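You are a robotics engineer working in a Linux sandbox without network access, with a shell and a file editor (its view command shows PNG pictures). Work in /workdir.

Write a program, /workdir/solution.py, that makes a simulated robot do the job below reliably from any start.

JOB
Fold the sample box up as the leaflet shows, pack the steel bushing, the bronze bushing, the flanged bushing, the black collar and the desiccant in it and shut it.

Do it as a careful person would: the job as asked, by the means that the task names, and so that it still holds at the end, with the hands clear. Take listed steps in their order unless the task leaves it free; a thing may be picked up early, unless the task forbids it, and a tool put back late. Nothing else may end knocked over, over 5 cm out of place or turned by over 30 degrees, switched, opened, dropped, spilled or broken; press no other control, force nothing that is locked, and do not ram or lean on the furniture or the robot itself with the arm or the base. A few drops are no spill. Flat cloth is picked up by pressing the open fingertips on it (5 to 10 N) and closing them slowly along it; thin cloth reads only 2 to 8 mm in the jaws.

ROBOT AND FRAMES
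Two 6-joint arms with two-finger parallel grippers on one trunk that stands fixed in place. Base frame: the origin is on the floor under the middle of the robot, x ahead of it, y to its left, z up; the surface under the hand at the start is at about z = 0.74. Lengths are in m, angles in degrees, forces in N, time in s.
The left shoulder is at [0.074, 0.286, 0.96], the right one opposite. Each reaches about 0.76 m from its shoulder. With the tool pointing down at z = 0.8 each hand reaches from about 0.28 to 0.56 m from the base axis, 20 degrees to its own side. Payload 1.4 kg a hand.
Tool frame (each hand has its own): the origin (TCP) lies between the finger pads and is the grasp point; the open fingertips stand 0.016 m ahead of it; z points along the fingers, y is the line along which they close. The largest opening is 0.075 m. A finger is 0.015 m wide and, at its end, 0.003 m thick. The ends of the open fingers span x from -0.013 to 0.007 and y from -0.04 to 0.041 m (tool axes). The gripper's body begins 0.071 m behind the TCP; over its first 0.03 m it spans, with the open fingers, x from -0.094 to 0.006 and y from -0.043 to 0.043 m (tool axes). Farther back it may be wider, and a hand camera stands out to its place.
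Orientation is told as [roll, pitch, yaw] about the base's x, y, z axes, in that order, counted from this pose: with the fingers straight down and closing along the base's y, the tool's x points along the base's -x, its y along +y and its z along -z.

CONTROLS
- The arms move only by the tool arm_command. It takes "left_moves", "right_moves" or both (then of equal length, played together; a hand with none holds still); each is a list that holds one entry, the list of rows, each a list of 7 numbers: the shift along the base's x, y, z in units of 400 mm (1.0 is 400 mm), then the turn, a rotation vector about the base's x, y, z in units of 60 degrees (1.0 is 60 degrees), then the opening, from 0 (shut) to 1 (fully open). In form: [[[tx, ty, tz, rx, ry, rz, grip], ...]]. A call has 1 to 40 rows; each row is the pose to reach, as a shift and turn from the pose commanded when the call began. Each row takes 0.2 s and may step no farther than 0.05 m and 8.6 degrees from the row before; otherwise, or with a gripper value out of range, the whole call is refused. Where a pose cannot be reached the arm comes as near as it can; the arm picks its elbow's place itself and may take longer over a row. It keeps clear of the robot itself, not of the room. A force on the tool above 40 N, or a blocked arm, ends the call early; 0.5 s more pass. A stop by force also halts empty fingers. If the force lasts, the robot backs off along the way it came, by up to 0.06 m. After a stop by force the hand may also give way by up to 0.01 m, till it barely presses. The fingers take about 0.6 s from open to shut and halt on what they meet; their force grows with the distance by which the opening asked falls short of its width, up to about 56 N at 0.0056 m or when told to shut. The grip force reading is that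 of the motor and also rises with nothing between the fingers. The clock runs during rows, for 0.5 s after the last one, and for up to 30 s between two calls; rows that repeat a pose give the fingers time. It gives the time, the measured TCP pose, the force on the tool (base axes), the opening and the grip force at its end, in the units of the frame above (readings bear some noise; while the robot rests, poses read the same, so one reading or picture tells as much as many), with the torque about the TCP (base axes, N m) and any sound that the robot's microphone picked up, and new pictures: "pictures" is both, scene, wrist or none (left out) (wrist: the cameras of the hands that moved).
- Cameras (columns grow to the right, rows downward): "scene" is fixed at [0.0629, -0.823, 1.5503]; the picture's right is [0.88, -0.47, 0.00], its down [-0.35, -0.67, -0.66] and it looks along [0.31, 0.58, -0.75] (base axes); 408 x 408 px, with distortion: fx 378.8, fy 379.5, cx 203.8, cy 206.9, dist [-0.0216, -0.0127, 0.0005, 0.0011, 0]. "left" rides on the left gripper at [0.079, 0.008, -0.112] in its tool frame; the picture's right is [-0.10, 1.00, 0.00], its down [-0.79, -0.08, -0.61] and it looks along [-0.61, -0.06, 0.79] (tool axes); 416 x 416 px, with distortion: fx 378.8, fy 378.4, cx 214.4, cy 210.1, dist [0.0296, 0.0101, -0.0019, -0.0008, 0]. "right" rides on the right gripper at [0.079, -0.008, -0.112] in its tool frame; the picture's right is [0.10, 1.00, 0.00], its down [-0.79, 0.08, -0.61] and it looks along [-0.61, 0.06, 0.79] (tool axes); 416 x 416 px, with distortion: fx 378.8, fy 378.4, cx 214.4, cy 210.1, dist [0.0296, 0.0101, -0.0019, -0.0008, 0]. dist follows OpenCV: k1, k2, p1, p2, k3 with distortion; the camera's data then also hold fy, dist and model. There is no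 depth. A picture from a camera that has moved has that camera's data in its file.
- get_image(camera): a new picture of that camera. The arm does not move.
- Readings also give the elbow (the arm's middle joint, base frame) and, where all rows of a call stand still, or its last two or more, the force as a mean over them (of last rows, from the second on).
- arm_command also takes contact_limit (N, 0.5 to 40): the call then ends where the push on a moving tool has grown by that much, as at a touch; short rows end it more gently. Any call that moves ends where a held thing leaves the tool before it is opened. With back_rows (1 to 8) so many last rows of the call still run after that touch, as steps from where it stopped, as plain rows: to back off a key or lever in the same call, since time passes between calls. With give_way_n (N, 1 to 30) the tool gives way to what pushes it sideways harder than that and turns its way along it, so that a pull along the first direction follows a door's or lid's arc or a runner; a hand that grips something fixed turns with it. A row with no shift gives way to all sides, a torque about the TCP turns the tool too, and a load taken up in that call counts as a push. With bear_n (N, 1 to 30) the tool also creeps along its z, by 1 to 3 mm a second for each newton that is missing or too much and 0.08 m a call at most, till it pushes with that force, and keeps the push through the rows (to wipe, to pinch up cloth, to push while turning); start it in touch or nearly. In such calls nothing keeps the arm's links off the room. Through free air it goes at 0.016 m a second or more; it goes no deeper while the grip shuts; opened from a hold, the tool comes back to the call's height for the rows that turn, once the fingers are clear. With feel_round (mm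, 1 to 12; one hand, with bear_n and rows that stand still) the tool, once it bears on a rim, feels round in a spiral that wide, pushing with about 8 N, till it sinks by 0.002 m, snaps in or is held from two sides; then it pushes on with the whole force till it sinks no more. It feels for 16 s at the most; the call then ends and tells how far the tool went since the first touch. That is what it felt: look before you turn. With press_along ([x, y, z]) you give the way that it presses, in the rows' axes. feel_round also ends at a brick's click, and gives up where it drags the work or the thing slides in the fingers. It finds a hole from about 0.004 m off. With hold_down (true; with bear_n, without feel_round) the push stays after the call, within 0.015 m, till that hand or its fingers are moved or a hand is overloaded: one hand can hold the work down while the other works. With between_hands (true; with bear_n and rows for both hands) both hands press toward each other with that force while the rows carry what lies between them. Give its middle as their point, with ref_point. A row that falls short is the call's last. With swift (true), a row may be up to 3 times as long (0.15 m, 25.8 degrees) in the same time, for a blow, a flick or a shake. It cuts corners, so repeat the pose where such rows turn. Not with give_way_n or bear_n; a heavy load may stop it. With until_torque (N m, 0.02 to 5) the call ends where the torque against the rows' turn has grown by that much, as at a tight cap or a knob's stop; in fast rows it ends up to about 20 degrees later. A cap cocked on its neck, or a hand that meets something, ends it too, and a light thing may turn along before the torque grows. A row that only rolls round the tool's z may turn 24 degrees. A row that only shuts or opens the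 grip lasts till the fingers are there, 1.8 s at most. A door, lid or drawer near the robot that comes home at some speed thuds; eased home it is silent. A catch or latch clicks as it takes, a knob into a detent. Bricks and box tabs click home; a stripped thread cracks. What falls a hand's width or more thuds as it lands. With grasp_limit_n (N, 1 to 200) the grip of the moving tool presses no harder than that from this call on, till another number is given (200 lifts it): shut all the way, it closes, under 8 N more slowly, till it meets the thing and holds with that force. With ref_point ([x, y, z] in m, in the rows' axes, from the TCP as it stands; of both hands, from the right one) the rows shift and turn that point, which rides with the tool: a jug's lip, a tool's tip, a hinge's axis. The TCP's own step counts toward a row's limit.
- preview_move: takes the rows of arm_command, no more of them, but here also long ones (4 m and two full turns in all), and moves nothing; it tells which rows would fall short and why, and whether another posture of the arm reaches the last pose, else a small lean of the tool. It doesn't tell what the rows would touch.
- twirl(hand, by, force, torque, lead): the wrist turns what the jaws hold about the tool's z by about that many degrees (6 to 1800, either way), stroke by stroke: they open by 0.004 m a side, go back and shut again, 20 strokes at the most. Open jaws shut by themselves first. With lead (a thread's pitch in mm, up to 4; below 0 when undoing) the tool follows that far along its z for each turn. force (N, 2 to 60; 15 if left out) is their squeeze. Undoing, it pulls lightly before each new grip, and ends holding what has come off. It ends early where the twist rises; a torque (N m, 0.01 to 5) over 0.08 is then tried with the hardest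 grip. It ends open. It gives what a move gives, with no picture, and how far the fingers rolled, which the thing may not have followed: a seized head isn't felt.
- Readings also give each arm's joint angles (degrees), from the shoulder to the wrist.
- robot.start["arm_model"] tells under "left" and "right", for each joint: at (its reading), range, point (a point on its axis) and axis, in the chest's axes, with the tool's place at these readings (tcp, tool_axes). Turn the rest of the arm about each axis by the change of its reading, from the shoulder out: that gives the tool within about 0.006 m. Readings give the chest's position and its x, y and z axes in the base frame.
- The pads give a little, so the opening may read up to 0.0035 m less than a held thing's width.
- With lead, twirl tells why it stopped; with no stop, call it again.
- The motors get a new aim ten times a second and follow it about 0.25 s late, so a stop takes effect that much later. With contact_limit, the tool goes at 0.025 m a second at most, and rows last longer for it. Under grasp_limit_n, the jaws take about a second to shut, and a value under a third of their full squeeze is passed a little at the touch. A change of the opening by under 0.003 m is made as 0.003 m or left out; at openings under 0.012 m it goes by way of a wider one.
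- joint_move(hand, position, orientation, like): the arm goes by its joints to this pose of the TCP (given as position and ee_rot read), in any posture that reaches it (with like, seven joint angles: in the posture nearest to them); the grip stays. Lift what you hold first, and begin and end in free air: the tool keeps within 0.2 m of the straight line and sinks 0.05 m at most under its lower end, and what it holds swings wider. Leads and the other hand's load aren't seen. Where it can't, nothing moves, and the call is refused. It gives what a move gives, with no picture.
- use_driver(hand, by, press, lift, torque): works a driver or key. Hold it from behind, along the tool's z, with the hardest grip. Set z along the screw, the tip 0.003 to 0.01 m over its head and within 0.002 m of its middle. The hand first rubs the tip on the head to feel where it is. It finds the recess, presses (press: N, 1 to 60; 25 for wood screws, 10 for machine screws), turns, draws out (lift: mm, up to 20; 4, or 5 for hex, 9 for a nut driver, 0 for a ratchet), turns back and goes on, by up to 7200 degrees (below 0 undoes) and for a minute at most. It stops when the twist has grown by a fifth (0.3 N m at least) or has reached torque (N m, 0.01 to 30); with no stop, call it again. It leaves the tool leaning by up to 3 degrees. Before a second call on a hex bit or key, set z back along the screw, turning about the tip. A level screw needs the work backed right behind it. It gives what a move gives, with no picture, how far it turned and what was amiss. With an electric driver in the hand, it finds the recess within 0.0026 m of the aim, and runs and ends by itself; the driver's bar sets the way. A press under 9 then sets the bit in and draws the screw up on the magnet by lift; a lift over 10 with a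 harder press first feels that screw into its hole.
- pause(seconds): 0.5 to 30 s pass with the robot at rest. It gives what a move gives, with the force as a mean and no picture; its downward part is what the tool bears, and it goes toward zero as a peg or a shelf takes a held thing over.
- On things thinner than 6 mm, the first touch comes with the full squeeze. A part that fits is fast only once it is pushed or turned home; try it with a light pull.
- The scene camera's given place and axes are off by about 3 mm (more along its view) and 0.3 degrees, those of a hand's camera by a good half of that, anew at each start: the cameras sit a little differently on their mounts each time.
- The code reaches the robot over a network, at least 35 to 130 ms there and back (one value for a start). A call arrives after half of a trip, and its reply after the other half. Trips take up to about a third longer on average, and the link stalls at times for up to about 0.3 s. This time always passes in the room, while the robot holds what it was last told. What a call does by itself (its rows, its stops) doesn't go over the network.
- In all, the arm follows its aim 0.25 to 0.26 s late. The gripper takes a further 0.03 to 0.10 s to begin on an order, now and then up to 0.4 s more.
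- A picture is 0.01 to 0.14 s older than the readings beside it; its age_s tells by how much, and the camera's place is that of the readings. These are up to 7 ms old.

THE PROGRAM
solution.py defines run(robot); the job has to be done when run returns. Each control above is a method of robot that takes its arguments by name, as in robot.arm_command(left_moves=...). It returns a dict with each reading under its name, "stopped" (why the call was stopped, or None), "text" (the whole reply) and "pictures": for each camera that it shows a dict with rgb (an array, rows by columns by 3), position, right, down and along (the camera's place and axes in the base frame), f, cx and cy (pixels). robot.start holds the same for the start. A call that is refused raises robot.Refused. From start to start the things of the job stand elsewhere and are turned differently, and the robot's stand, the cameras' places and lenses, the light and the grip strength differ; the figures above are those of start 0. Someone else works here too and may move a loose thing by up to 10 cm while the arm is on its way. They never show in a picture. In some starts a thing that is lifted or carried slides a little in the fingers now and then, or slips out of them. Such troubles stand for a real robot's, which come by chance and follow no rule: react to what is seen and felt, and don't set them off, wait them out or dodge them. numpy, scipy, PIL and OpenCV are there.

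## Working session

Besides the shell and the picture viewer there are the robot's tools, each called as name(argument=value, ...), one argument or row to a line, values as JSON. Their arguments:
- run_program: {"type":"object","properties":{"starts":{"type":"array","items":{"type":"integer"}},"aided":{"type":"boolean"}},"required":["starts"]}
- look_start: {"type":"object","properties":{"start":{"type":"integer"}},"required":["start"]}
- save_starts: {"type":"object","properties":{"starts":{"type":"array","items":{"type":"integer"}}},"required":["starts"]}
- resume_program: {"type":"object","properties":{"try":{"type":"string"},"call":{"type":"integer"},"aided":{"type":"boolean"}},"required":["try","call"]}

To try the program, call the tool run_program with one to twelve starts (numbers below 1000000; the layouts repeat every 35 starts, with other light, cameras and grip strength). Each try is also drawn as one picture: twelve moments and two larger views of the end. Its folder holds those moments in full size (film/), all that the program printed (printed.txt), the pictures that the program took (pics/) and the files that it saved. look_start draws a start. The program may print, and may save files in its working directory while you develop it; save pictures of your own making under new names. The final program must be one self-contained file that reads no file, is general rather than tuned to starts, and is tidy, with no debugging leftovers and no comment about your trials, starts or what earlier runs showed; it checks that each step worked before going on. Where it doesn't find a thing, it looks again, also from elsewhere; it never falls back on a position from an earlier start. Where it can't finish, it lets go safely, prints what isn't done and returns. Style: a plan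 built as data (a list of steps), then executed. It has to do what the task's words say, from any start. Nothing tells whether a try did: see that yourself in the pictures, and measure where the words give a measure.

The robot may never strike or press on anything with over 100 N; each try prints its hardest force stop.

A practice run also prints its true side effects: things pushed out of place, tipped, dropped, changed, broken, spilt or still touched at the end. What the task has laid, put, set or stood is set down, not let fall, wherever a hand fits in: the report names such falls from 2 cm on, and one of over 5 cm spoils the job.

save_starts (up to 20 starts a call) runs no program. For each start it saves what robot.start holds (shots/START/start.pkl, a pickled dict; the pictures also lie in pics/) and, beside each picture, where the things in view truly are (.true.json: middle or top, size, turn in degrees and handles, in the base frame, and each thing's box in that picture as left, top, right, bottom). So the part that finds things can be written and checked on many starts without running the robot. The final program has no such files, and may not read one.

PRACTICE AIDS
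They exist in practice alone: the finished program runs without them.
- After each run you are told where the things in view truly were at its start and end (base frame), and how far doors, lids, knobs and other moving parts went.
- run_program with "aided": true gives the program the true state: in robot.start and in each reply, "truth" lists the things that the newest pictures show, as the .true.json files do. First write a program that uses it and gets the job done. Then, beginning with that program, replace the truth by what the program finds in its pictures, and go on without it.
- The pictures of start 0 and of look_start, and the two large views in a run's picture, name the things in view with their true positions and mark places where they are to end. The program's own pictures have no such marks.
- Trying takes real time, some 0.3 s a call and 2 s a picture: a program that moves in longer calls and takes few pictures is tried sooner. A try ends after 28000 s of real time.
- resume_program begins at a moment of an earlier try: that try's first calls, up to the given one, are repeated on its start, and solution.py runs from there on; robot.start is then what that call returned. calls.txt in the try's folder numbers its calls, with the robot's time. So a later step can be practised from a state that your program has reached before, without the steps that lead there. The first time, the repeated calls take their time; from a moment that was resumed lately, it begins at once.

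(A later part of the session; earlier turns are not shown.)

```bash
cd /workdir && ls runs | tr '\n' ' ' | cut -c1-900; echo; ls runs/068*; head -c 1500 runs/068*/printed.txt; echo; awk '$1>=400' runs/080*/trace.txt | cut -c1-150 | head -30
```

```text
002_start1 004_start0 005_start0 006_start0 007_start18 008_start12 008_start13 008_start18 009_start18 010_start18 011_start18 012_start18 013_start18 014_start18 015_start18 016_start18 017_start18 018_start18 019_start18 020_start18 021_start18 022_start18 023_start18 024_start18 025_start25 026_start18 027_start18 028_start18 029_start18 030_start18 031_start18 032_start18 033_start18 034_start18 035_start18 036_start18 037_start18 038_start18 039_start18 040_start18 041_start18 042_start18 043_start18 044_start18 045_start18 046_start18 047_start18 048_start18 049_start18 050_start18 051_start18 052_start18 053_start18 054_start18 055_start18 056_start18 057_start18 058_start18 059_start18 060_start18 061_start18 062_start18 063_start18 064_start18 065_start18 066_start18 067_start18 068_start18 069_start18 070_start18 071_start18 072_start18 073_start18 074_start18 075_start18 076_

calls.txt
film
film.png
pics
printed.txt
solution.py
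held t816 w0.0 F1,-2,19 |395 -189 -0.8 0| fr=31 top=5 in=77 ns=84 nfe=83 nbe=82 nw=21 fs=85 ffe=82 fbe=80 fw=4
at [98 45] [98 44] w72 [ 1  0 -3] |395 -189 -0.8 0| fr=31 top=5 in=77 ns=84 fs=85
pushed [65 68] [64 68] w72 [-3  6  3] |395 -189 -0.8 0| fr=85 top=5 in=77 ns=82 fs=83
z37 r-55 G15 [73 55] [70 56] w43 [1 2 3] |395 -189 -0.8 0| fr=85 top=5 in=77 ns=82 fs=83
z36 r-25 G15 [68 46] [66 45] w37 [-4  6  2] |395 -189 -0.8 0| fr=91 top=7 in=91 ns=82 fs=83
z36 r0 G15 [66 38] [64 42] w36 [-2  8  4] |395 -189 -0.8 0| fr=91 top=11 in=111 ns=83 fs=83
resume right [-0. -1.  4.]
z26 r0 G15 [68 28] [68 28] w32 [-2  1 10] |395 -189 -0.8 0| fr=90 top=18 in=121 ns=85 fs=85
z24 r0 G15 [78 26] [72 26] w23 [ 0 -2  4] |395 -189 -0.8 0| fr=90 top=25 in=126 ns=86 fs=86
z24 r0 G40 [78 26] [77 25] w9 [ 1 -2  3] |395 -189 -0.8 0| fr=91 top=55 in=123 ns=88 fs=88
light [78 26] [78 25] w9 [ 2 -4  3] |395 -189 -1.3 1| fr=90 top=58 in=120 ns=88 fs=88
[70. 74. 49.] [ 1. -0. 26.] g9 F18 [78 26] [80 24] w9 [ 2 -4  2] |395 -188 -1.5 1| fr=90 top=61 in=118 ns=88 fs=88
[71. 74. 48.] [ 1. -0. 25.] g0 w13 G30 F18 [78 26] [80 25] w13 [-1 -2 -2] |394 -187 -2.1 0| fr=90 top=70 in=106 ns=88 fs=88
[71. 75. 48.] [ 0. -0. 24.] g34 w0 G30 F18 [78 26] [81 25] w9 [0 0 0] |394 -187 -2.3 1| fr=90 top=70 in=110 ns=88 fs=88
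!! heard click, click
[72. 75. 48.] [-0.  0. 24.] g0 w13 G30 F18 [78 26] [82 25] w13 [ 1 -2 -1] |394 -187 -2.3 0| fr=90 top=82 in=98 ns=89 fs=89
[69. 74. 44.] [-1. -1. 28.] g0 w13 G30 F24 [78 26] [82 2
400 947 l f:1616/raise_front:1207 [-48 135 107] w30 [ 3 -5  1] |393 -225 0.1 0| fr=13 top=28 in=48 ns=81 nfe=83 nbe=83 fs=82 ffe=78 fbe=80
401 953 l telling_views:835/view_from:822/travel:259 [ 11 174 109] w75 [-6  4 -2] |393 -225 0.1 0| fr=13 top=28 in=48 ns=81 nfe=83 nbe=83 fs=82 ffe=78
403 959 l telling_views:835/view_from:822/travel:259 [-68 136 151] w75 [ 4 -5  1] |393 -225 0.1 0| fr=13 top=28 in=48 ns=81 nfe=83 nbe=83 fs=82 ffe=78
406 966 l lock_front:1247/roll_in:1224/travel:259 [-73 190  66] w72 [ 0 -1  1] |393 -225 0.3 0| fr=13 top=28 in=48 ns=81 nfe=83 nbe=83 fs=82 ffe=78 fb
407 967 l lock_front:1247/roll_in:1224/travel:259 [-66 185  76] w72 [ 0  0 -2] |393 -225 0.3 0| fr=13 top=28 in=48 ns=81 nfe=83 nbe=83 fs=82 ffe=78 fb
408 968 l f:1616/lock_front:1247/roll_in:1225 [-61 142  44] w72 [-2  2  3] |393 -225 0.3 0| fr=13 top=28 in=48 ns=81 nfe=83 nbe=83 fs=82 ffe=78 fbe=80
409 968 l f:1616/lock_front:1247/roll_in:1225 [-58 142  47] w72 [ 0 -1 -4] |393 -225 0.3 0| fr=13 top=28 in=48 ns=81 nfe=83 nbe=83 fs=82 ffe=78 fbe=80
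410 972 l lock_front:1247/roll_in:1227 [-62  92  57] w72 [-2 10  2] |393 -225 0.5 0| fr=39 top=28 in=47 ns=81 nfe=83 nbe=83 fs=82 ffe=78 fbe=80
411 975 l lock_front:1247/roll_in:1231 [-62 100  47] w50 [0 2 0] |392 -225 0.5 0| fr=37 top=25 in=54 ns=81 nfe=83 nbe=83 fs=82 ffe=78 fbe=80
412 978 l lock_front:1247/roll_in:1231 [-63  95  42] w38 [0 1 0] |392 -225 0.5 1| fr=48 top=22 in=43 ns=81 nfe=83 nbe=83 fs=80 ffe=80 fbe=80
413 979 r resume:220 [-15 -57  10] w0 [ 2 -1 13] |392 -225 0.5 0| fr=47 top=23 in=43 ns=81 nfe=83 nbe=83 fs=80 ffe=80 fbe=80
414 982 l lock_front:1247/roll_in:1231 [-64  89  46] w38 [1 4 0] |392 -225 0.8 0| fr=54 top=23 in=42 ns=81 nfe=83 nbe=83 fs=80 ffe=80 fbe=80
415 984 l lock_front:1247/roll_in:1231 [-65  90  43] w37 [ 1 -1 -1] |392 -226 0.6 0| fr=56 top=23 in=38 ns=81 nfe=83 nbe=83 fs=79 ffe=82 fbe=80
416 986 r resume:220 [-15 -59  10] w0 [ 4 -1 13] |392 -226 0.6 0| fr=51 top=23 in=38 ns=81 nfe=83 nbe=83 fs=79 ffe=82 fbe=80
417 989 l lock_front:1247/roll_in:1231 [-65  86  42] w37 [-1  8  0] |392 -226 0.8 0| fr=63 top=26 in=38 ns=80 nfe=83 nbe=83 fs=78 ffe=82 fbe=80
418 992 l lock_front:1247/roll_in:1231 [-68  96  31] w32 [1 2 6] |392 -226 1.0 0| fr=54 top=29 in=42 ns=80 nfe=81 nbe=83 fs=78 ffe=82 fbe=80
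419 995 l lock_front:1247/roll_in:1231 [-65  97  32] w26 [ 2 -5  3] |392 -226 1.0 0| fr=58 top=30 in=41 ns=78 nfe=80 nbe=83 fs=78 ffe=82 fbe=80
420 998 l lock_front:1247/roll_in:1231 [-68  94  38] w19 [ 3 -4  5] |392 -226 1.0 0| fr=65 top=23 in=29 ns=69 nfe=79 nbe=83 fs=78 ffe=83 fbe=80
421 1000 l let_go:921 [-68  99  33] w35 [ 5 -8 -1] |392 -226 1.0 0| fr=48 top=24 in=38 ns=69 nfe=79 nbe=83 fs=78 ffe=82 fbe=80
422 1001 l let_go:922 [-88  89 100] w35 [ 0  2 -2] |391 -226 1.0 0| fr=41 top=27 in=43 ns=69 nfe=78 nbe=83 fs=78 ffe=82 fbe=80
423 1002 r let_go:921 [-15 -52  17] w16 [4 0 4] |391 -227 1.0 0| fr=40 top=27 in=43 ns=69 nfe=78 nbe=83 fs=78 ffe=82 fbe=80
424 1003 r let_go:922 [ -8 -85  64] w16 [0 0 0] |391 -228 1.0 0| fr=38 top=27 in=44 ns=69 nfe=78 nbe=83 fs=78 ffe=82 fbe=80
425 1008 l let_go:925/park:790/travel:259 [-140  554  212] w35 [ 4 -1  0] |391 -228 1.0 0| fr=35 top=27 in=44 ns=69 nfe=78 nbe=83 fs=78 ffe=82 fbe=80
426 1010 r let_go:925/park:790/travel:259 [ -85 -194  207] w16 [ 0  1 -3] |391 -228 1.0 0| fr=35 top=27 in=44 ns=69 nfe=78 nbe=83 fs=78 ffe=82 fbe=80
```

```bash
cd /workdir && cat e_lock.py; awk '$1>=352 && $1<400' runs/080*/trace.txt | cut -c1-130
```

```text
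E4=F+('near side','far side')
def hold_base(job, lean=30, press=18):
    hand, box = job.right, job.box
    w = dict(p=box.at(-18, -55, CARD + 2), R=box.R @ turn(X, lean) @ DOWN, grip=0)
    hand.travel(dict(w, p=w['p'] - 0.07 * w['R'][:, 2]))
    hand.move(dict(w, p=w['p'] + 0.008 * Z), settle=1)
    hand.move(w, dict(push=-press * Z, at=0, rows=3))

class Front:
    def __init__(self, job, x=-30, pitch=28):
        self.job, self.hand, self.box, self.x, self.pitch = job, job.left, job.box, x, pitch
        self.origin, self.axes = self.box.origin.copy(), self.box.R

    def span(self, t2, roll, w, force=(0, 0), **k):
        m = np.array(t2) - w / 2 * np.array([cos(roll), sin(roll)])
        pitch = np.interp(roll, [-50, 0], [12, self.pitch])
        R = self.axes @ turn(X, roll) @ turn(Y, -pitch) @ DOWN
        return dict(dict(p=self.origin + self.axes @ [self.x, *m] * MM - R[:, 2] * 5.5 * sin(pitch) * MM, R=R, grip=w, ramp=True, push=self.axes @ [0, *force]), **k)

    def outside(self, panel, y, front, off=0, force=0, roll=-55):
        R, t = self.box.frames(front=front)[panel]
        spot = self.axes.T @ (R @ [0, y * MM, -off * MM] + t - self.origin) / MM
        return self.span(spot[1:], roll, 72, force * (self.axes.T @ R[:, 2])[1:])

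    def rep(self, tag):
        a=self.hand.arm; p,R=a.pose(); f=lambda v:(self.axes.T@(v-self.origin)/MM).round().astype(int)[1:]
        print(tag,f(a.goal[0]),f(p),'w%.0f'%a.width,a.force.round().astype(int),state(self.box,E4))

    def approach(self, w):
        self.hand.travel(dict(w, p=w['p'] - w['R'][:, 2] * 0.06), height=0.12, settle=1)
        self.hand.move(w, settle=1, pictures='both'); self.rep('at')

    def lift(self, goal=55):
        hand, box = self.hand, self.box
        f0, top, fold = box.angle['front'], box.angle['top'], box.angle['top'] + box.angle['inner']
        def held(front, slope, width=0, force=0, up=0):
            R, t = box.frames(front=front, top=top, inner=slope - front - top)['inner']
            spot = self.axes.T @ (R @ [0, 158 * MM, CARD / 2 * MM] + t - self.origin) / MM
            return self.span(spot[1:] + [0, up], slope - 90, 0, force * np.array([-sin(front), cos(front)]), grip=width, ramp=False)
        R, t = box.frames()['inner']
        edge = (self.axes.T @ (R @ [0, 181.5 * MM, 0] + t - self.origin) / MM)[1:]
        first = self.span(edge - [9, 19], 0, 0, grip=46)
        hand.travel(dict(first, p=first['p'] + 0.035 * Z), height=0.11, settle=1)
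        hand.move(first, settle=1, pictures='both'); self.rep('at')
        hand.persist(dict(held(f0, 90), rows=8), dict(rows=4), pictures='both', grasp_limit_n=40); self.rep('pinched')
        way = [held(f, max(90, f + 45), 0, min(3.5, (f - f0) / 4)) for f in np.arange(f0, goal + 1, 5)]
        hand.persist(*way, pictures='both'); hand.wait(8); self.rep('top')
        hand.persist(held(40, 85), held(26, 76), pictures='both'); self.rep('back')
        hand.jaws(30)
        hand.move(held(26, 76, 30, 0, 45), pictures='both'); self.rep('free')

    def lock(self):
        hand, f0, span = self.hand, self.box.angle['front'], self.span
        arc = lambda f, force, off=0: self.outside('front', 81.6 + np.interp(f, [30, 88], [38, 36]), f, off, force, -55)
        self.approach(arc(f0, 0, 6))
        force = 4
        hand.persist(*[arc(f, force * (f - f0) / (88 - f0)) for f in np.linspace(f0, 88, 9)], pictures='both'); self.rep('pushed')
        for t2, roll, w, force, G in (((84.5, 37), -55, 42, (-4, 0), 15), ((84.5, 36), -25, 38, (-2, -1.2), 15), ((84, 36), 0, 36, (-0.5, -2.5), 15), ((83.5, 26), 0, 32, (0, -6), 15), ((83, 24), 0, 0, (0, -6), 15),
                ((83, 24), 0, 0, (0, -6), 40)):
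            hand.persist(span(t2, roll, max(w, 9), force, rows=8, grip=w), dict(rows=5), pictures='both', grasp_limit_n=G); self.rep('z%d r%d G%d' % (t2[1], roll, G))
        right, box = self.job.right, self.box
        right.persist(dict(push=[0, 0, 0], rows=2))
        w = dict(p=box.at(76, 76, 55), R=box.R @ turn(X, 10) @ turn(Z, 90) @ DOWN, grip=0)
        right.travel(dict(w, p=w['p'] + 0.015 * Z), height=0.085, settle=1)
        hand.persist(dict(rows=3), grasp_limit_n=8, pictures='both'); self.rep('light')
        right.move(w, settle=1, pictures='both')
        def rr(tag):
            print((self.axes.T @ (right.arm.pose()[0] - self.origin) / MM).round(), right.arm.force.round(), 'g%.0f' % self.job.last['left_grasp_force'], end=' '); self.rep(tag)
        right.persist(dict(p=box.at(76, 76, 51), push=-18 * Z, at=0, rows=6), dict(rows=5), pictures='both'); rr('F18')
        for w, G, F in ((13, 30, 18), (0, 30, 18), (13, 30, 18), (13, 30, 24), (0, 12, 24), (13, 12, 24), (13, 12, 28)):
            if abs(right.arm.push[2] + F) > 1: right.persist(dict(push=-F * Z, rows=4), dict(rows=3))
            hand.persist(dict(grip=w, push=[0, 0, 0], rows=8), grasp_limit_n=G, pictures='both'); rr('w%d G%d F%d' % (w, G, F))
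        right.persist(dict(push=[0, 0, 0], rows=3), dict(p=box.at(76, 70, 80)), pictures='both'); rr('off')
        right.move(dict(p=box.at(40, -80, 110)), pictures='both')
        hand.jaws(40)
        hand.move(dict(p=hand.arm.goal[0] - hand.arm.goal[1][:, 2] * 0.06), pictures='both'); rr('gone')
        return
        right.persist(dict(push=[0, 0, 0], rows=3), dict(p=box.at(55, 60, 90)), dict(p=box.at(0, -80, 110)), pictures='both'); self.rep('off')
        hand.persist(dict(push=[0, 0, 0], moment=[0, 0, 0], rows=2)); hand.jaws(40); hand.move(dict(p=hand.arm.goal[0] - hand.arm.goal[1][:, 2] * 0.09), pictures='both'); self.job.show('up')

    def spot(self, s, off, **angles):
        R, t = self.box.frames(**angles)['inner']
        return (self.axes.T @ (R @ [0, (135.4 + s) * MM, -off * MM] + t - self.origin) / MM)[1:], (self.axes.T @ R[:, 2])[1:]

    def roll_over(self, s1=17, P=170):
        hand, span = self.hand, self.span
        top0, in0 = self.box.angle['top'], self.box.angle['inner']
        edge = self.spot(46, 0, front=0, top=top0, inner=in0)[0]
        first = span([edge[0] + 10, 2.5], -42, 0)
        hand.travel(dict(first, p=first['p'] + 0.02 * Z), height=0.11, settle=1)
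        hand.move(first, settle=1, pictures='both'); self.rep('at')
        hand.move(span([edge[0] - 9, 2.5], -42, 0, rows=5), pictures='both'); self.rep('under')
        def lifted(f):
            give = min(1, f / 10)
            s = np.interp(f, [0, 15, 30, 50], [36, 31, 24, s1])
            t, n = self.spot(s, np.interp(f, [0, 15, 30], [7, 5, 2]), front=f, top=top0 + 4 * give, inner=in0 + 7 * give)
            return span(t, -42, 0, n * give * P / (54 + s), rows=2)
        for fs in ((5, 10, 15, 20, 25, 30), (35, 40, 45, 50, 55, 60), (66, 72, 78, 84, 90)):
            hand.persist(*[lifted(f) for f in fs], pictures='both'); self.rep('f%d' % fs[-1])
        t2 = np.array([84.5, 33])
        def folded(fold):
            top = min(90, fold - 25)
            t1, n = self.spot(np.interp(fold, [115, 160], [s1, 24]), 1, front=90, top=top, inner=fold - top)
            force = n * P / (s1 + 6)
            if fold < 80:
                roll, w = -42, np.interp(fold, [30, 60], [0, 36])
            else:
                roll, w = angle_of(*(t2 - t1)), np.linalg.norm(t2 - t1)
                force = force - [max(0, P + force[0] * (t1[1] - 1.5) + force[1] * (81.6 - t1[0])) / 32, 0]
            return span(t1 + w * np.array([cos(roll), sin(roll)]), roll, w, force, rows=3)
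        for folds in ((35, 45, 55), (65, 75, 85), (95, 105, 115), (125, 135, 145)):
            hand.persist(*[folded(f) for f in folds], pictures='both', grasp_limit_n=20); self.rep('fold%d' % folds[-1])
        for t2, roll, w, force, G in (((83.5, 26), 0, 24, (-1, -6), 20), ((83, 22), 0, 0, (0, -6), 20), ((83, 22), 0, 0, (0, -6), 35)):
            hand.persist(span(t2, roll, max(w, 10), force, rows=8, grip=w), dict(rows=5), pictures='both', grasp_limit_n=G); self.rep('z%d r%d G%d' % (t2[1], roll, G))
        hand.persist(dict(push=[0, 0, 0], rows=2)); hand.jaws(40); hand.move(dict(p=hand.arm.goal[0] - hand.arm.goal[1][:, 2] * 0.09), pictures='both'); self.job.show('up')
353 840 r fold_up:1118/bend:1084/arrive:880 [-20 159  59] w51 [-3 -2  0] |403 -301 4.8 0| top=6 in=36 ns=81 nfe=83 nbe=83 fs=82 ff
354 842 r f:1616/fold_up:1118/bend:1085 [-21 158  26] w51 [0 0 1] |403 -301 4.8 0| top=6 in=36 ns=81 nfe=83 nbe=83 fs=82 ffe=77 fb
355 842 r f:1616/fold_up:1118/bend:1085 [-18 158  26] w51 [ 0  0 -3] |403 -301 4.8 0| top=6 in=36 ns=81 nfe=83 nbe=83 fs=82 ffe=77
356 846 r fold_up:1118/bend:1087 [-20 149  19] w2 [ 1 -1  6] |403 -294 6.0 0| top=14 in=73 ns=81 nfe=83 nbe=83 fs=82 ffe=77 fbe=81
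357 847 r fold_up:1118/bend:1089 [-21 144  27] w2 [ 2  1 -3] |402 -296 6.0 1| fr=5 top=14 in=67 ns=81 nfe=83 nbe=83 fs=82 ffe=77 f
358 848 r fold_up:1118/bend:1089 [-20 142  34] w2 [ 4  3 -2] |402 -297 5.6 2| fr=6 top=14 in=66 bk=2 ns=81 nfe=83 nbe=83 fs=82 ffe
359 850 r fold_up:1118/bend:1089 [-20 139  37] w2 [ 5  3 -1] |402 -300 5.5 3| fr=6 top=14 in=66 bk=2 ns=81 nfe=83 nbe=83 fs=82 ffe
360 851 r fold_up:1118/bend:1089 [-19 131  38] w2 [ 3  3 -2] |403 -307 5.6 3| fr=6 top=14 in=66 bk=2 ns=81 nfe=83 nbe=83 fs=82 ffe
361 855 r fold_up:1118/bend:1091 [-19 101  19] w2 [-4  3  2] |407 -320 5.1 0| fr=9 top=51 in=82 ns=81 nfe=83 nbe=83 fs=82 ffe=78 f
363 869 r fold_up:1118/bend:1095 [-18 141  39] w2 [-4 -2  0] |404 -300 5.0 4| fr=3 top=30 in=49 bk=2 ns=81 nfe=83 nbe=83 fs=82 ffe
364 871 r fold_up:1118/bend:1096 [-15 145  94] w50 [ 0  1 -2] |403 -302 4.8 0| top=28 in=47 ns=81 nfe=83 nbe=83 fs=82 ffe=78 fbe=8
365 878 r telling_views:835/view_from:822/travel:259 [ 27  79 101] w75 [ 0  1 -2] |403 -302 4.8 0| top=28 in=47 ns=81 nfe=83 nbe=8
367 887 r telling_views:835/view_from:822/travel:259 [-54 171 103] w75 [4 2 0] |403 -302 4.8 0| top=28 in=47 ns=81 nfe=83 nbe=83 f
368 888 r telling_views:835/view_from:822/travel:259 [-53 171 103] w75 [ 4  2 -1] |403 -302 4.8 0| top=28 in=47 ns=81 nfe=83 nbe=8
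371 897 r slide:976/arrive:874/travel:259 [104   8  79] w36 [-6  0  0] |403 -302 4.8 0| top=28 in=47 ns=81 nfe=83 nbe=83 fs=82 ffe
372 898 r slide:976/arrive:874/travel:259 [105   7  82] w36 [ 0  0 -3] |403 -302 4.8 0| top=28 in=47 ns=81 nfe=83 nbe=83 fs=82 ffe
374 899 r place_box:994/slide:976/arrive:880 [103   7  81] w36 [-6  0  0] |403 -302 4.8 0| top=28 in=47 ns=81 nfe=83 nbe=83 fs=82 
375 900 r raise_front:1191/place_box:994/slide:977 [101   7  39] w36 [-1  0  0] |403 -302 4.8 0| top=28 in=47 ns=81 nfe=83 nbe=83 
376 902 r place_box:994/slide:978/pinch:283/jaws:278 [104   7  38] w2 [3 1 4] |405 -303 5.6 0| top=28 in=47 ns=81 nfe=83 nbe=83 fs
377 904 r raise_front:1191/place_box:994/slide:979 [94 77 42] w2 [-6 -2  1] |390 -231 1.6 1| top=28 in=47 ns=81 nfe=83 nbe=83 fs=8
378 905 r raise_front:1191/place_box:994/slide:979 [96 79 46] w2 [-6 -1 -1] |392 -226 0.2 2| top=28 in=47 ns=81 nfe=83 nbe=83 fs=8
379 906 r raise_front:1191/place_box:994/slide:980/jaws:278 [97 80 47] w30 [-5 -2  0] |393 -225 0.2 0| top=28 in=47 ns=81 nfe=83 n
380 907 r raise_front:1191/place_box:994/slide:981 [102  81 101] w30 [ 0  0 -1] |393 -225 0.2 0| top=28 in=47 ns=81 nfe=83 nbe=83 
381 912 r telling_views:835/view_from:822/travel:259 [ 40  -7 127] w75 [5 1 0] |393 -225 0.2 0| top=28 in=47 ns=81 nfe=83 nbe=83 f
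383 917 r telling_views:835/view_from:822/travel:259 [  8 -12 115] w75 [-5 -2 -1] |393 -225 0.2 0| top=28 in=47 ns=81 nfe=83 nbe=8
385 922 r raise_front:1192/hold_base:1179/travel:259 [-19 -96  75] w0 [-4  2  1] |393 -225 0.2 0| top=28 in=47 ns=81 nfe=83 nbe=83
386 923 r f:1616/raise_front:1192/hold_base:1180 [-24 -59  21] w0 [0 1 1] |393 -225 0.2 0| top=28 in=47 ns=81 nfe=83 nbe=83 fs=82 
387 924 r f:1616/raise_front:1192/hold_base:1180 [-14 -57  19] w0 [ 2 -2 -3] |393 -225 0.2 0| top=28 in=47 ns=81 nfe=83 nbe=83 fs=
388 925 r f:1616/raise_front:1192/hold_base:1181 [-14 -59  10] w0 [ 2 -1 20] |393 -225 0.0 0| top=28 in=47 ns=81 nfe=83 nbe=83 fs=
389 929 l raise_front:1199/arrive:874/travel:259 [-59 142  82] w34 [1 0 1] |393 -225 0.0 0| top=28 in=47 ns=81 nfe=83 nbe=83 fs=82
390 930 l raise_front:1199/arrive:874/travel:259 [-53 141  81] w34 [-3  5  0] |393 -225 0.0 0| top=28 in=47 ns=81 nfe=83 nbe=83 fs
392 931 l f:1616/raise_front:1199/arrive:880 [-55 143  83] w34 [-3  6  0] |393 -225 0.0 0| top=28 in=47 ns=81 nfe=83 nbe=83 fs=82 
393 932 l f:1616/raise_front:1200 [-58 149  38] w34 [0 0 2] |393 -225 0.0 0| top=28 in=47 ns=81 nfe=83 nbe=83 fs=82 ffe=78 fbe=80
394 932 l f:1616/raise_front:1200 [-52 140  41] w34 [-1  1 -3] |393 -225 0.0 0| top=28 in=47 ns=81 nfe=83 nbe=83 fs=82 ffe=78 fbe=
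395 934 l f:1616/raise_front:1202/pinch:283/jaws:278 [-49 139  43] w2 [0 0 0] |393 -225 0.0 0| top=33 in=55 ns=81 nfe=83 nbe=83 fs
396 937 l f:1616/raise_front:1203 [-52 122  76] w2 [-3 11 -4] |393 -225 0.0 3| fr=28 top=29 in=39 bk=3 ns=81 nfe=83 nbe=83 fs=82 f
398 945 l f:1616/raise_front:1205 [-50 133  56] w2 [ 2 -6  0] |393 -225 0.1 0| fr=16 top=30 in=50 ns=81 nfe=83 nbe=83 fs=82 ffe=78
399 946 l f:1616/raise_front:1206/jaws:278 [-52 134  54] w30 [ 3 -7 -1] |393 -225 0.1 0| fr=13 top=28 in=48 ns=81 nfe=83 nbe=83 fs
```

```bash
cd /workdir && cut -c1-170 runs/053*/printed.txt | head -30; tail -22 runs/053*/solution.py | cut -c1-200; grep -n "inner" old/p4_job_exp.py | cut -c1-200
```

```text
bend 54 c-1 p0 31/25 53/12 86/2 88/2 90/2 top 143 t689 w49.9 F0,0,-2 |407 -263 -1.5 0| top=5 in=77
inner t689 w49.9 F0,0,-2 |407 -263 -1.5 0| top=5 in=77 ns=84 nfe=81 nbe=83 fs=85 ffe=81 fbe=80
inset 14 end 62 n 7/7
up t719 w74.9 F0,-1,-1 |408 -276 -1.5 0| fr=8 top=5 in=77 ns=84 nfe=81 nbe=83 fs=85 ffe=81 fbe=80
inset 14 end 55 n 18/18
up t757 w74.9 F-4,-1,0 |407 -288 -1.1 0| fr=33 top=5 in=77 ns=82 nfe=83 nbe=82 fs=83 ffe=82 fbe=80
shift t771 w30.4 F0,-2,-1 |400 -189 -0.6 0| fr=32 top=5 in=77 ns=82 nfe=83 nbe=82 fs=85 ffe=82 fbe=80
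erect t788 w30.4 F0,-1,-2 |396 -190 -1.5 0| ns=84
erect t804 w30.4 F0,1,-1 |395 -189 -1.0 0| fs=85
ready t805 w30.4 F0,0,-2 |395 -189 -1.0 0| fr=31 top=5 in=77 ns=84 nfe=83 nbe=82 nw=21 fs=85 ffe=82 fbe=80
def erect(job, side):
    hand, box = job.right, job.box
    s = -1 if side == 'near' else 1
    wall = Crease(job, [side + ' side'], (96.5 * s, 0), (s, 0), 47.3); wall.fix()
    poses = lambda: [wall.free(30 * cos(wall.angle), z, 0) for z in (62, 30)] + [wall.free(-2, 30, 3)]
    wall.choose(poses, (0, 10, -10))
    over, down, lean = poses()
    hand.travel(dict(over, grip=36), settle=1)
    hand.move(down); hand.jaws(0, 20); hand.move(lean); hand.move(down); hand.jaws(30); hand.move(over)
    job.look(); job.show('erect', side + ' side')
def run(robot):
    job=Job(robot,ns=84,fs=85,top=3,nfe=82,ffe=82,**{'in':12}); job.look('both'); box=job.box
    c=Crease(job,['top','inner'],(-18,132),(0,1),49.5)
    for k in range(3):
        if c.angle>60: break
        c.bend(54)
    job.show('inner')
    shift_box(job,0.40,-0.24,0)
    straddle(job,19); straddle(job,55)
    shift_box(job,0.40,-0.19,0,(0.01,0.012,3))
    erect(job,'near'); erect(job,'far'); job.look('both'); job.show('ready')
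run=guard(run)
74:        """The inner fingertip presses on the card, inset from the hinge."""
223:def on_inner(box, front, top, inner, bite=21, x=-18):
224:    R, t = box.frames(front=front, top=top, inner=inner)['inner']
229:F=('front','top','inner')
233:    R, t = box.frames()['inner']
```

```bash
cd /workdir && grep -n "def bend" -A42 runs/053*/solution.py | cut -c1-190; grep -n "def straddle" -A30 old/p4_job_exp.py | cut -c1-190
```

```text
434:    def bend(self, roll, hold=10, squeeze=40, then=None, sink=None):
435-        hand, L, start = self.hand, self.length, self.angle
436-        self.fix()
437-        bite = min(L * 0.45, L * sin(start))
438-        deep = bite > 12
439-        radius = L - bite - 2
440-        top = 90 if deep else 50
441-        gap = lambda a: min(L, max(0, (bite + CARD * cos(a)) * cos(a) / sin(a)) + CARD * sin(a))
442-        rise = lambda a: dict(self.free(L * cos(a) - gap(a) / 2, L * sin(a) - bite + 1.5, 0 if a > 30 else -2), push=-(7 if a < 45 else 3) * Z, at=0)
443-        lean = lambda a: self.free(-radius * sin(a), radius * cos(a), a)
444-        rolls = np.arange(3, roll + 1, 3) if deep else []
445-        width = min(OPEN, gap(start) + 24)
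446-        first = dict(rise(start), push=[0, 0, 0])
447-        n = self.choose(lambda: [dict(rise(start), p=rise(start)['p'] * [1, 1, 0] + (TABLE + 0.085) * Z), rise(start), rise(90)] + [lean(a) for a in rolls], (0, 8, -8, 16, -16)) - 3
448-        if n < min(8, len(rolls)):
449-            raise Trouble('no reach')
450-        first = dict(rise(start), push=[0, 0, 0])
451-        hand.travel(dict(first, p=first['p'] + (bite + 10) * MM * Z, grip=width), settle=1)
452-        hand.move(dict(first, rows=3), settle=1)
453-        hand.move(dict(rise(start), rows=2), dict(grip=0, rows=5), grasp_limit_n=squeeze)
454-        log = '%.0f/%.0f' % (self.angle, hand.arm.width)
455-        for a in np.linspace(start, top, 5)[1:]:
456-            hand.move(dict(rise(a), rows=3))
457-            log += ' %.0f/%.0f' % (self.angle, hand.arm.width)
458-        if deep and then:
459-            print(log); return then(bite)
460-        if deep:
461-            hand.move(*[lean(a) for a in rolls[:n]])
462-        if deep and sink:
463-            r = rolls[n - 1]
464-            log += ' lean %.0f' % self.angle
465-            def sunk(a, press):
466-                w = bite * sin(a - 90 - r) + CARD
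467-                return dict(self.free(radius * cos(a) - (w - CARD) / 2 * cos(r), radius * sin(a) + 1.5 - (w - CARD) / 2 * sin(r), r), push=-press * Z, at=0)
468-            hand.move(dict(sunk(90 + r, 4), rows=2), grasp_limit_n=6)
469-            for a, press in ((sink - 10, 7), (sink, 10)):
470-                hand.move(dict(sunk(a, press), rows=4), pictures='both'); log += ' %.0f/%.0f' % (self.angle, hand.arm.width)
471-        hand.wait(hold)
472-        log += ' top %.0f' % self.angle
473-        if deep:
474-            hand.move(*[lean(a) for a in rolls[:n][::-2]], lean(-5))
475-        hand.move(dict(grip=50, push=[0, 0, 0], rows=3), self.free(10, 80, 0))
476-        self.job.look()
230:def straddle(job, roll_max, press=20, squeeze=8, hold=10):
231-    hand, box = job.right, job.box
232-    c = Crease(job, ['front'], (-12, 81.6), (0, 1), 55.3); c.fix(); L = c.length; start = c.angle
233-    R, t = box.frames()['inner']
234-    end = (R @ np.array([0, 181.5, 0]) * MM + t - c.origin) @ box.R[:, 1] / MM
235-    corner = L * cos(start)
236-    inset = min(69 - corner, 30)
237-    up = L * sin(start)
238-    roll0 = -3 if start < 5 else -1.5
239-    def lifted(a):
240-        e = np.array([inset + L * cos(a), L * sin(a)])
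241-        roll = angle_of(*e) - np.degrees(np.arcsin(up / np.linalg.norm(e))) + roll0
242-        w = c.planted(inset, roll, np.sqrt(e @ e - up ** 2), press)
243-        return dict(w, push=w['push'] - c.axes @ c.out * press * 0.15, roll=roll, a=a)
244-    c.camera = -1 if (c.free(0, 0, 0)['R'][0, 0] > 0) else 1
245-    way = [lifted(a) for a in np.arange(start, 112, 4)]
246-    way = [w for w in way if w['roll'] < roll_max]
247-    n = hand.arm.reach(way); print('inset %.0f end %.0f n %d/%d' % (inset, end, n, len(way))); way = way[:n]
248-    over = min(inset, 70 - end)
249-    hand.travel(dict(c.planted(over, 0, OPEN, 0, 85), grip=OPEN), height=0.095, settle=1)
250-    hand.move(c.planted(over, 0, OPEN, 0, 35), c.planted(inset, roll0, OPEN, 0, 10), settle=1)
251-    hand.move(dict(c.planted(inset, roll0, OPEN, 0, 2), rows=3), dict(push=-press * Z, at=c.camera * OPEN / 4, rows=3))
252-    hand.move(dict(p=c.planted(inset, roll0, inset + corner, 0)['p'], grip=0, rows=3), dict(rows=4), grasp_limit_n=squeeze)
253-
254-    for i in range(0, n, 6):
255-        hand.move(*[dict(w, rows=3) for w in way[i:i + 6]], pictures='wrist')
256-    hand.wait(hold); job.look('both')
257-    back = [w for w in way if w['a'] > max(start, 0.64 * (way[-1]['a'] - 10)) + 3][::-1]
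258-    if back: hand.move(*back[::2], back[-1])
259-    hand.move(dict(push=[0, 0, 0], rows=2), dict(p=hand.arm.goal[0] + 0.003 * Z, grip=OPEN, rows=4), c.planted(inset, 0, OPEN, 0, 100))
260-    job.look('both'); job.show('up')
```

```bash
cd /workdir && awk '$1>=98 && $1<231' runs/080*/trace.txt | grep -v "telling\|arrive\|park" | sed -e 's/f:1616\///; s/fold_up:[0-9]*\///' | cut -c1-110
```

```text
104 211 r prise:1060 [127  10  31] w61 [1 1 3] |403 -295 -3.6 0| 
105 212 r prise:1060 [125  11  28] w61 [-7 -2  2] |403 -295 -3.6 0| 
106 213 r prise:1060 [127  12  30] w61 [-4  0  1] |403 -295 -3.6 0| 
107 214 r prise:1062 [126  14  13] w60 [-2  1 26] |403 -295 -3.6 0| 
108 216 r prise:1063 [126  17  15] w53 [ 4 -1 19] |405 -295 -3.9 0| 
109 220 r prise:1065 [119  16  23] w52 [ 6  0 13] |405 -295 -4.1 0| fs=15
110 224 r prise:1065 [113  16  25] w42 [ 2  0 10] |404 -295 -3.9 0| fs=4
111 226 r prise:1068 [135  12  82] w75 [-7  0  1] |401 -295 -3.6 0| fs=4
120 247 r prise:1060 [127   8  30] w60 [0 1 2] |401 -295 -3.6 0| fs=4
121 248 r prise:1060 [121   8  22] w60 [-6 -1  1] |401 -295 -3.6 0| fs=4
122 249 r prise:1060 [126   8  29] w60 [ 0  0 -3] |401 -295 -3.6 0| fs=4
123 251 r prise:1062 [126   9  14] w60 [-3  1 26] |401 -295 -3.6 0| fs=4
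124 252 r prise:1063 [126  10  15] w52 [ 4  1 21] |403 -295 -3.7 0| fs=5
125 256 r prise:1065 [119  12  23] w52 [ 6  0 13] |402 -295 -3.9 0| fs=16
126 260 r prise:1065 [117  12  26] w51 [ 6 -2 11] |402 -295 -3.9 0| fs=22
127 264 r prise:1065 [110  12  27] w41 [ 4 -1  9] |400 -295 -3.7 0| fs=8
128 266 r prise:1068 [143  11  86] w75 [-8  0  1] |398 -295 -3.2 0| fs=8
137 288 r bend:1085 [126   8  19] w72 [0 1 3] |398 -295 -3.2 0| fs=8
138 289 r bend:1085 [126   8  20] w72 [-6 -1  1] |398 -295 -3.2 0| fs=8
139 296 r bend:1087 [132  10  26] w21 [ 3  1 13] |392 -295 -3.0 0| fs=20
140 297 r bend:1089 [134   9  28] w17 [-2  2  8] |392 -295 -3.0 0| fs=22
141 299 r bend:1089 [132  10  33] w13 [2 1 3] |390 -296 -2.7 0| fs=27
142 300 r bend:1089 [131  12  36] w13 [7 0 2] |390 -296 -2.6 0| fs=30
143 302 r bend:1089 [125  12  43] w9 [ 5 -1  0] |385 -295 -3.4 0| fs=38
145 313 r bend:1095 [124  11  43] w9 [4 0 0] |385 -295 -3.4 0| fs=40
146 315 r bend:1096 [113  12  96] w50 [6 0 0] |383 -294 -3.2 0| fs=19
155 336 r bend:1085 [123   7  19] w71 [0 1 1] |383 -294 -3.2 0| fs=19
156 336 r bend:1085 [123   7  18] w71 [-6 -1  2] |383 -294 -3.2 0| fs=19
157 340 r bend:1087 [127   8  30] w21 [ 3  1 13] |380 -295 -2.9 0| fs=39
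158 342 r bend:1089 [121   9  41] w12 [ 1  1 10] |380 -295 -2.9 0| fs=57
159 344 r bend:1089 [106   9  48] w2 [4 0 3] |380 -295 -2.9 0| fs=85
160 345 r bend:1089 [104   9  49] w2 [5 0 1] |380 -295 -2.9 0| fs=86
161 346 r bend:1089 [101   9  49] w2 [6 0 0] |379 -295 -2.9 0| fs=89
162 350 r bend:1091 [64  7 41] w2 [0 0 5] |378 -297 -2.9 0| fs=134
163 353 r bend:1093/sink:1104 [59  8 36] w3 [-2  0 14] |376 -297 -2.9 0| fs=136 ffe=-2 fbe=-2
165 367 r bend:1095 [112   9  48] w3 [-5  1  0] |390 -294 -2.6 0| fs=86
166 369 r bend:1096 [111   9  97] w50 [4 0 1] |383 -294 -2.3 0| fs=81
176 386 r prise:1060 [-118    6   28] w60 [0 1 1] |383 -294 -2.3 0| fs=81
177 387 r prise:1060 [-109   14   32] w60 [ 0  0 -2] |383 -294 -2.3 0| fs=81
178 388 r prise:1060 [-119    8   28] w60 [ 0 -1  2] |383 -294 -2.3 0| fs=81
179 390 r prise:1062 [-121   11   16] w60 [-1  0 26] |383 -294 -2.3 0| fs=81
180 391 r prise:1063 [-114   10   16] w48 [-3 -1 27] |383 -294 -2.4 0| fs=81
181 395 r prise:1065 [-109    9   20] w48 [-7  1 23] |383 -294 -2.3 0| ns=14 fs=81
182 399 r prise:1065 [-107    8   21] w47 [-7  0 23] |383 -294 -2.3 0| ns=19 fs=81
183 402 r prise:1065 [-104    8   23] w47 [-7  0 22] |383 -294 -2.3 0| ns=25 fs=81
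184 406 r prise:1065 [-102    7   23] w45 [-7 -1 23] |383 -294 -2.4 0| ns=30 fs=81
185 410 r prise:1065 [-102    7   23] w42 [-8 -2 20] |383 -294 -2.4 0| ns=35 fs=81
186 412 r prise:1068 [-120   10   81] w75 [2 2 0] |384 -294 -2.4 0| ns=12 fs=81
196 435 r bend:1085 [-122    4   19] w72 [-2  0 10] |384 -294 -2.4 0| ns=12 fs=81
197 436 r bend:1085 [-111    8   21] w72 [ 1 -1 -3] |386 -294 -2.4 0| ns=12 fs=81
198 443 r bend:1087 [-108   12   25] w26 [-5  3 16] |397 -294 -1.6 0| ns=24 fs=81
199 445 r bend:1089 [-111   13   32] w18 [-1  3 10] |398 -294 -1.6 0| ns=34 fs=81
200 446 r bend:1089 [-106   12   39] w12 [-2  0  6] |398 -294 -1.6 0| ns=46 fs=81
201 448 r bend:1089 [-102   12   45] w9 [-1  1  6] |398 -294 -1.6 0| ns=57 fs=81
202 449 r bend:1089 [-94  12  51] w5 [1 0 2] |397 -294 -1.5 0| ns=72 fs=81
204 460 r bend:1095 [-91  12  53] w2 [2 1 1] |392 -294 -1.3 0| ns=83 fs=81
205 462 r bend:1096 [-92   9  96] w50 [ 0  1 -2] |398 -295 -2.1 0| ns=47 fs=81
214 479 r bend:1085 [-124    0   26] w49 [0 1 2] |398 -295 -2.1 0| ns=47 fs=81
215 480 r bend:1085 [-113    1   30] w49 [ 0 -1 -4] |398 -295 -2.1 0| ns=47 fs=81
216 483 r bend:1087 [-92   0  41] w2 [-1 -1  7] |410 -298 -3.4 0| ns=84 fs=81
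217 485 r bend:1089 [-101    2   42] w2 [-2  0  0] |400 -296 -3.0 0| ns=86 fs=81
218 486 r bend:1089 [-101    2   44] w2 [-3 -2  0] |398 -296 -3.0 1| ns=86 fs=81
219 487 r bend:1089 [-100    2   41] w2 [-4 -1  5] |398 -295 -3.1 0| ns=89 fs=81
220 488 r bend:1089 [-98   2  41] w2 [-4 -2  5] |398 -295 -3.1 0| ns=91 fs=81
221 492 r bend:1091 [-70   4  30] w2 [-4 -1  2] |401 -293 -2.1 0| ns=134 fs=81
222 495 r bend:1093/sink:1104 [-67   3  26] w3 [-3  0 10] |402 -293 -1.8 0| ns=136 nfe=-2 fs=81
224 509 r bend:1095 [-108    3   42] w3 [1 0 3] |391 -290 -1.6 0| ns=87 fs=81
225 511 r bend:1096 [-92   0  93] w50 [ 0 -2 -1] |391 -290 -1.5 0| ns=81 fs=81
```

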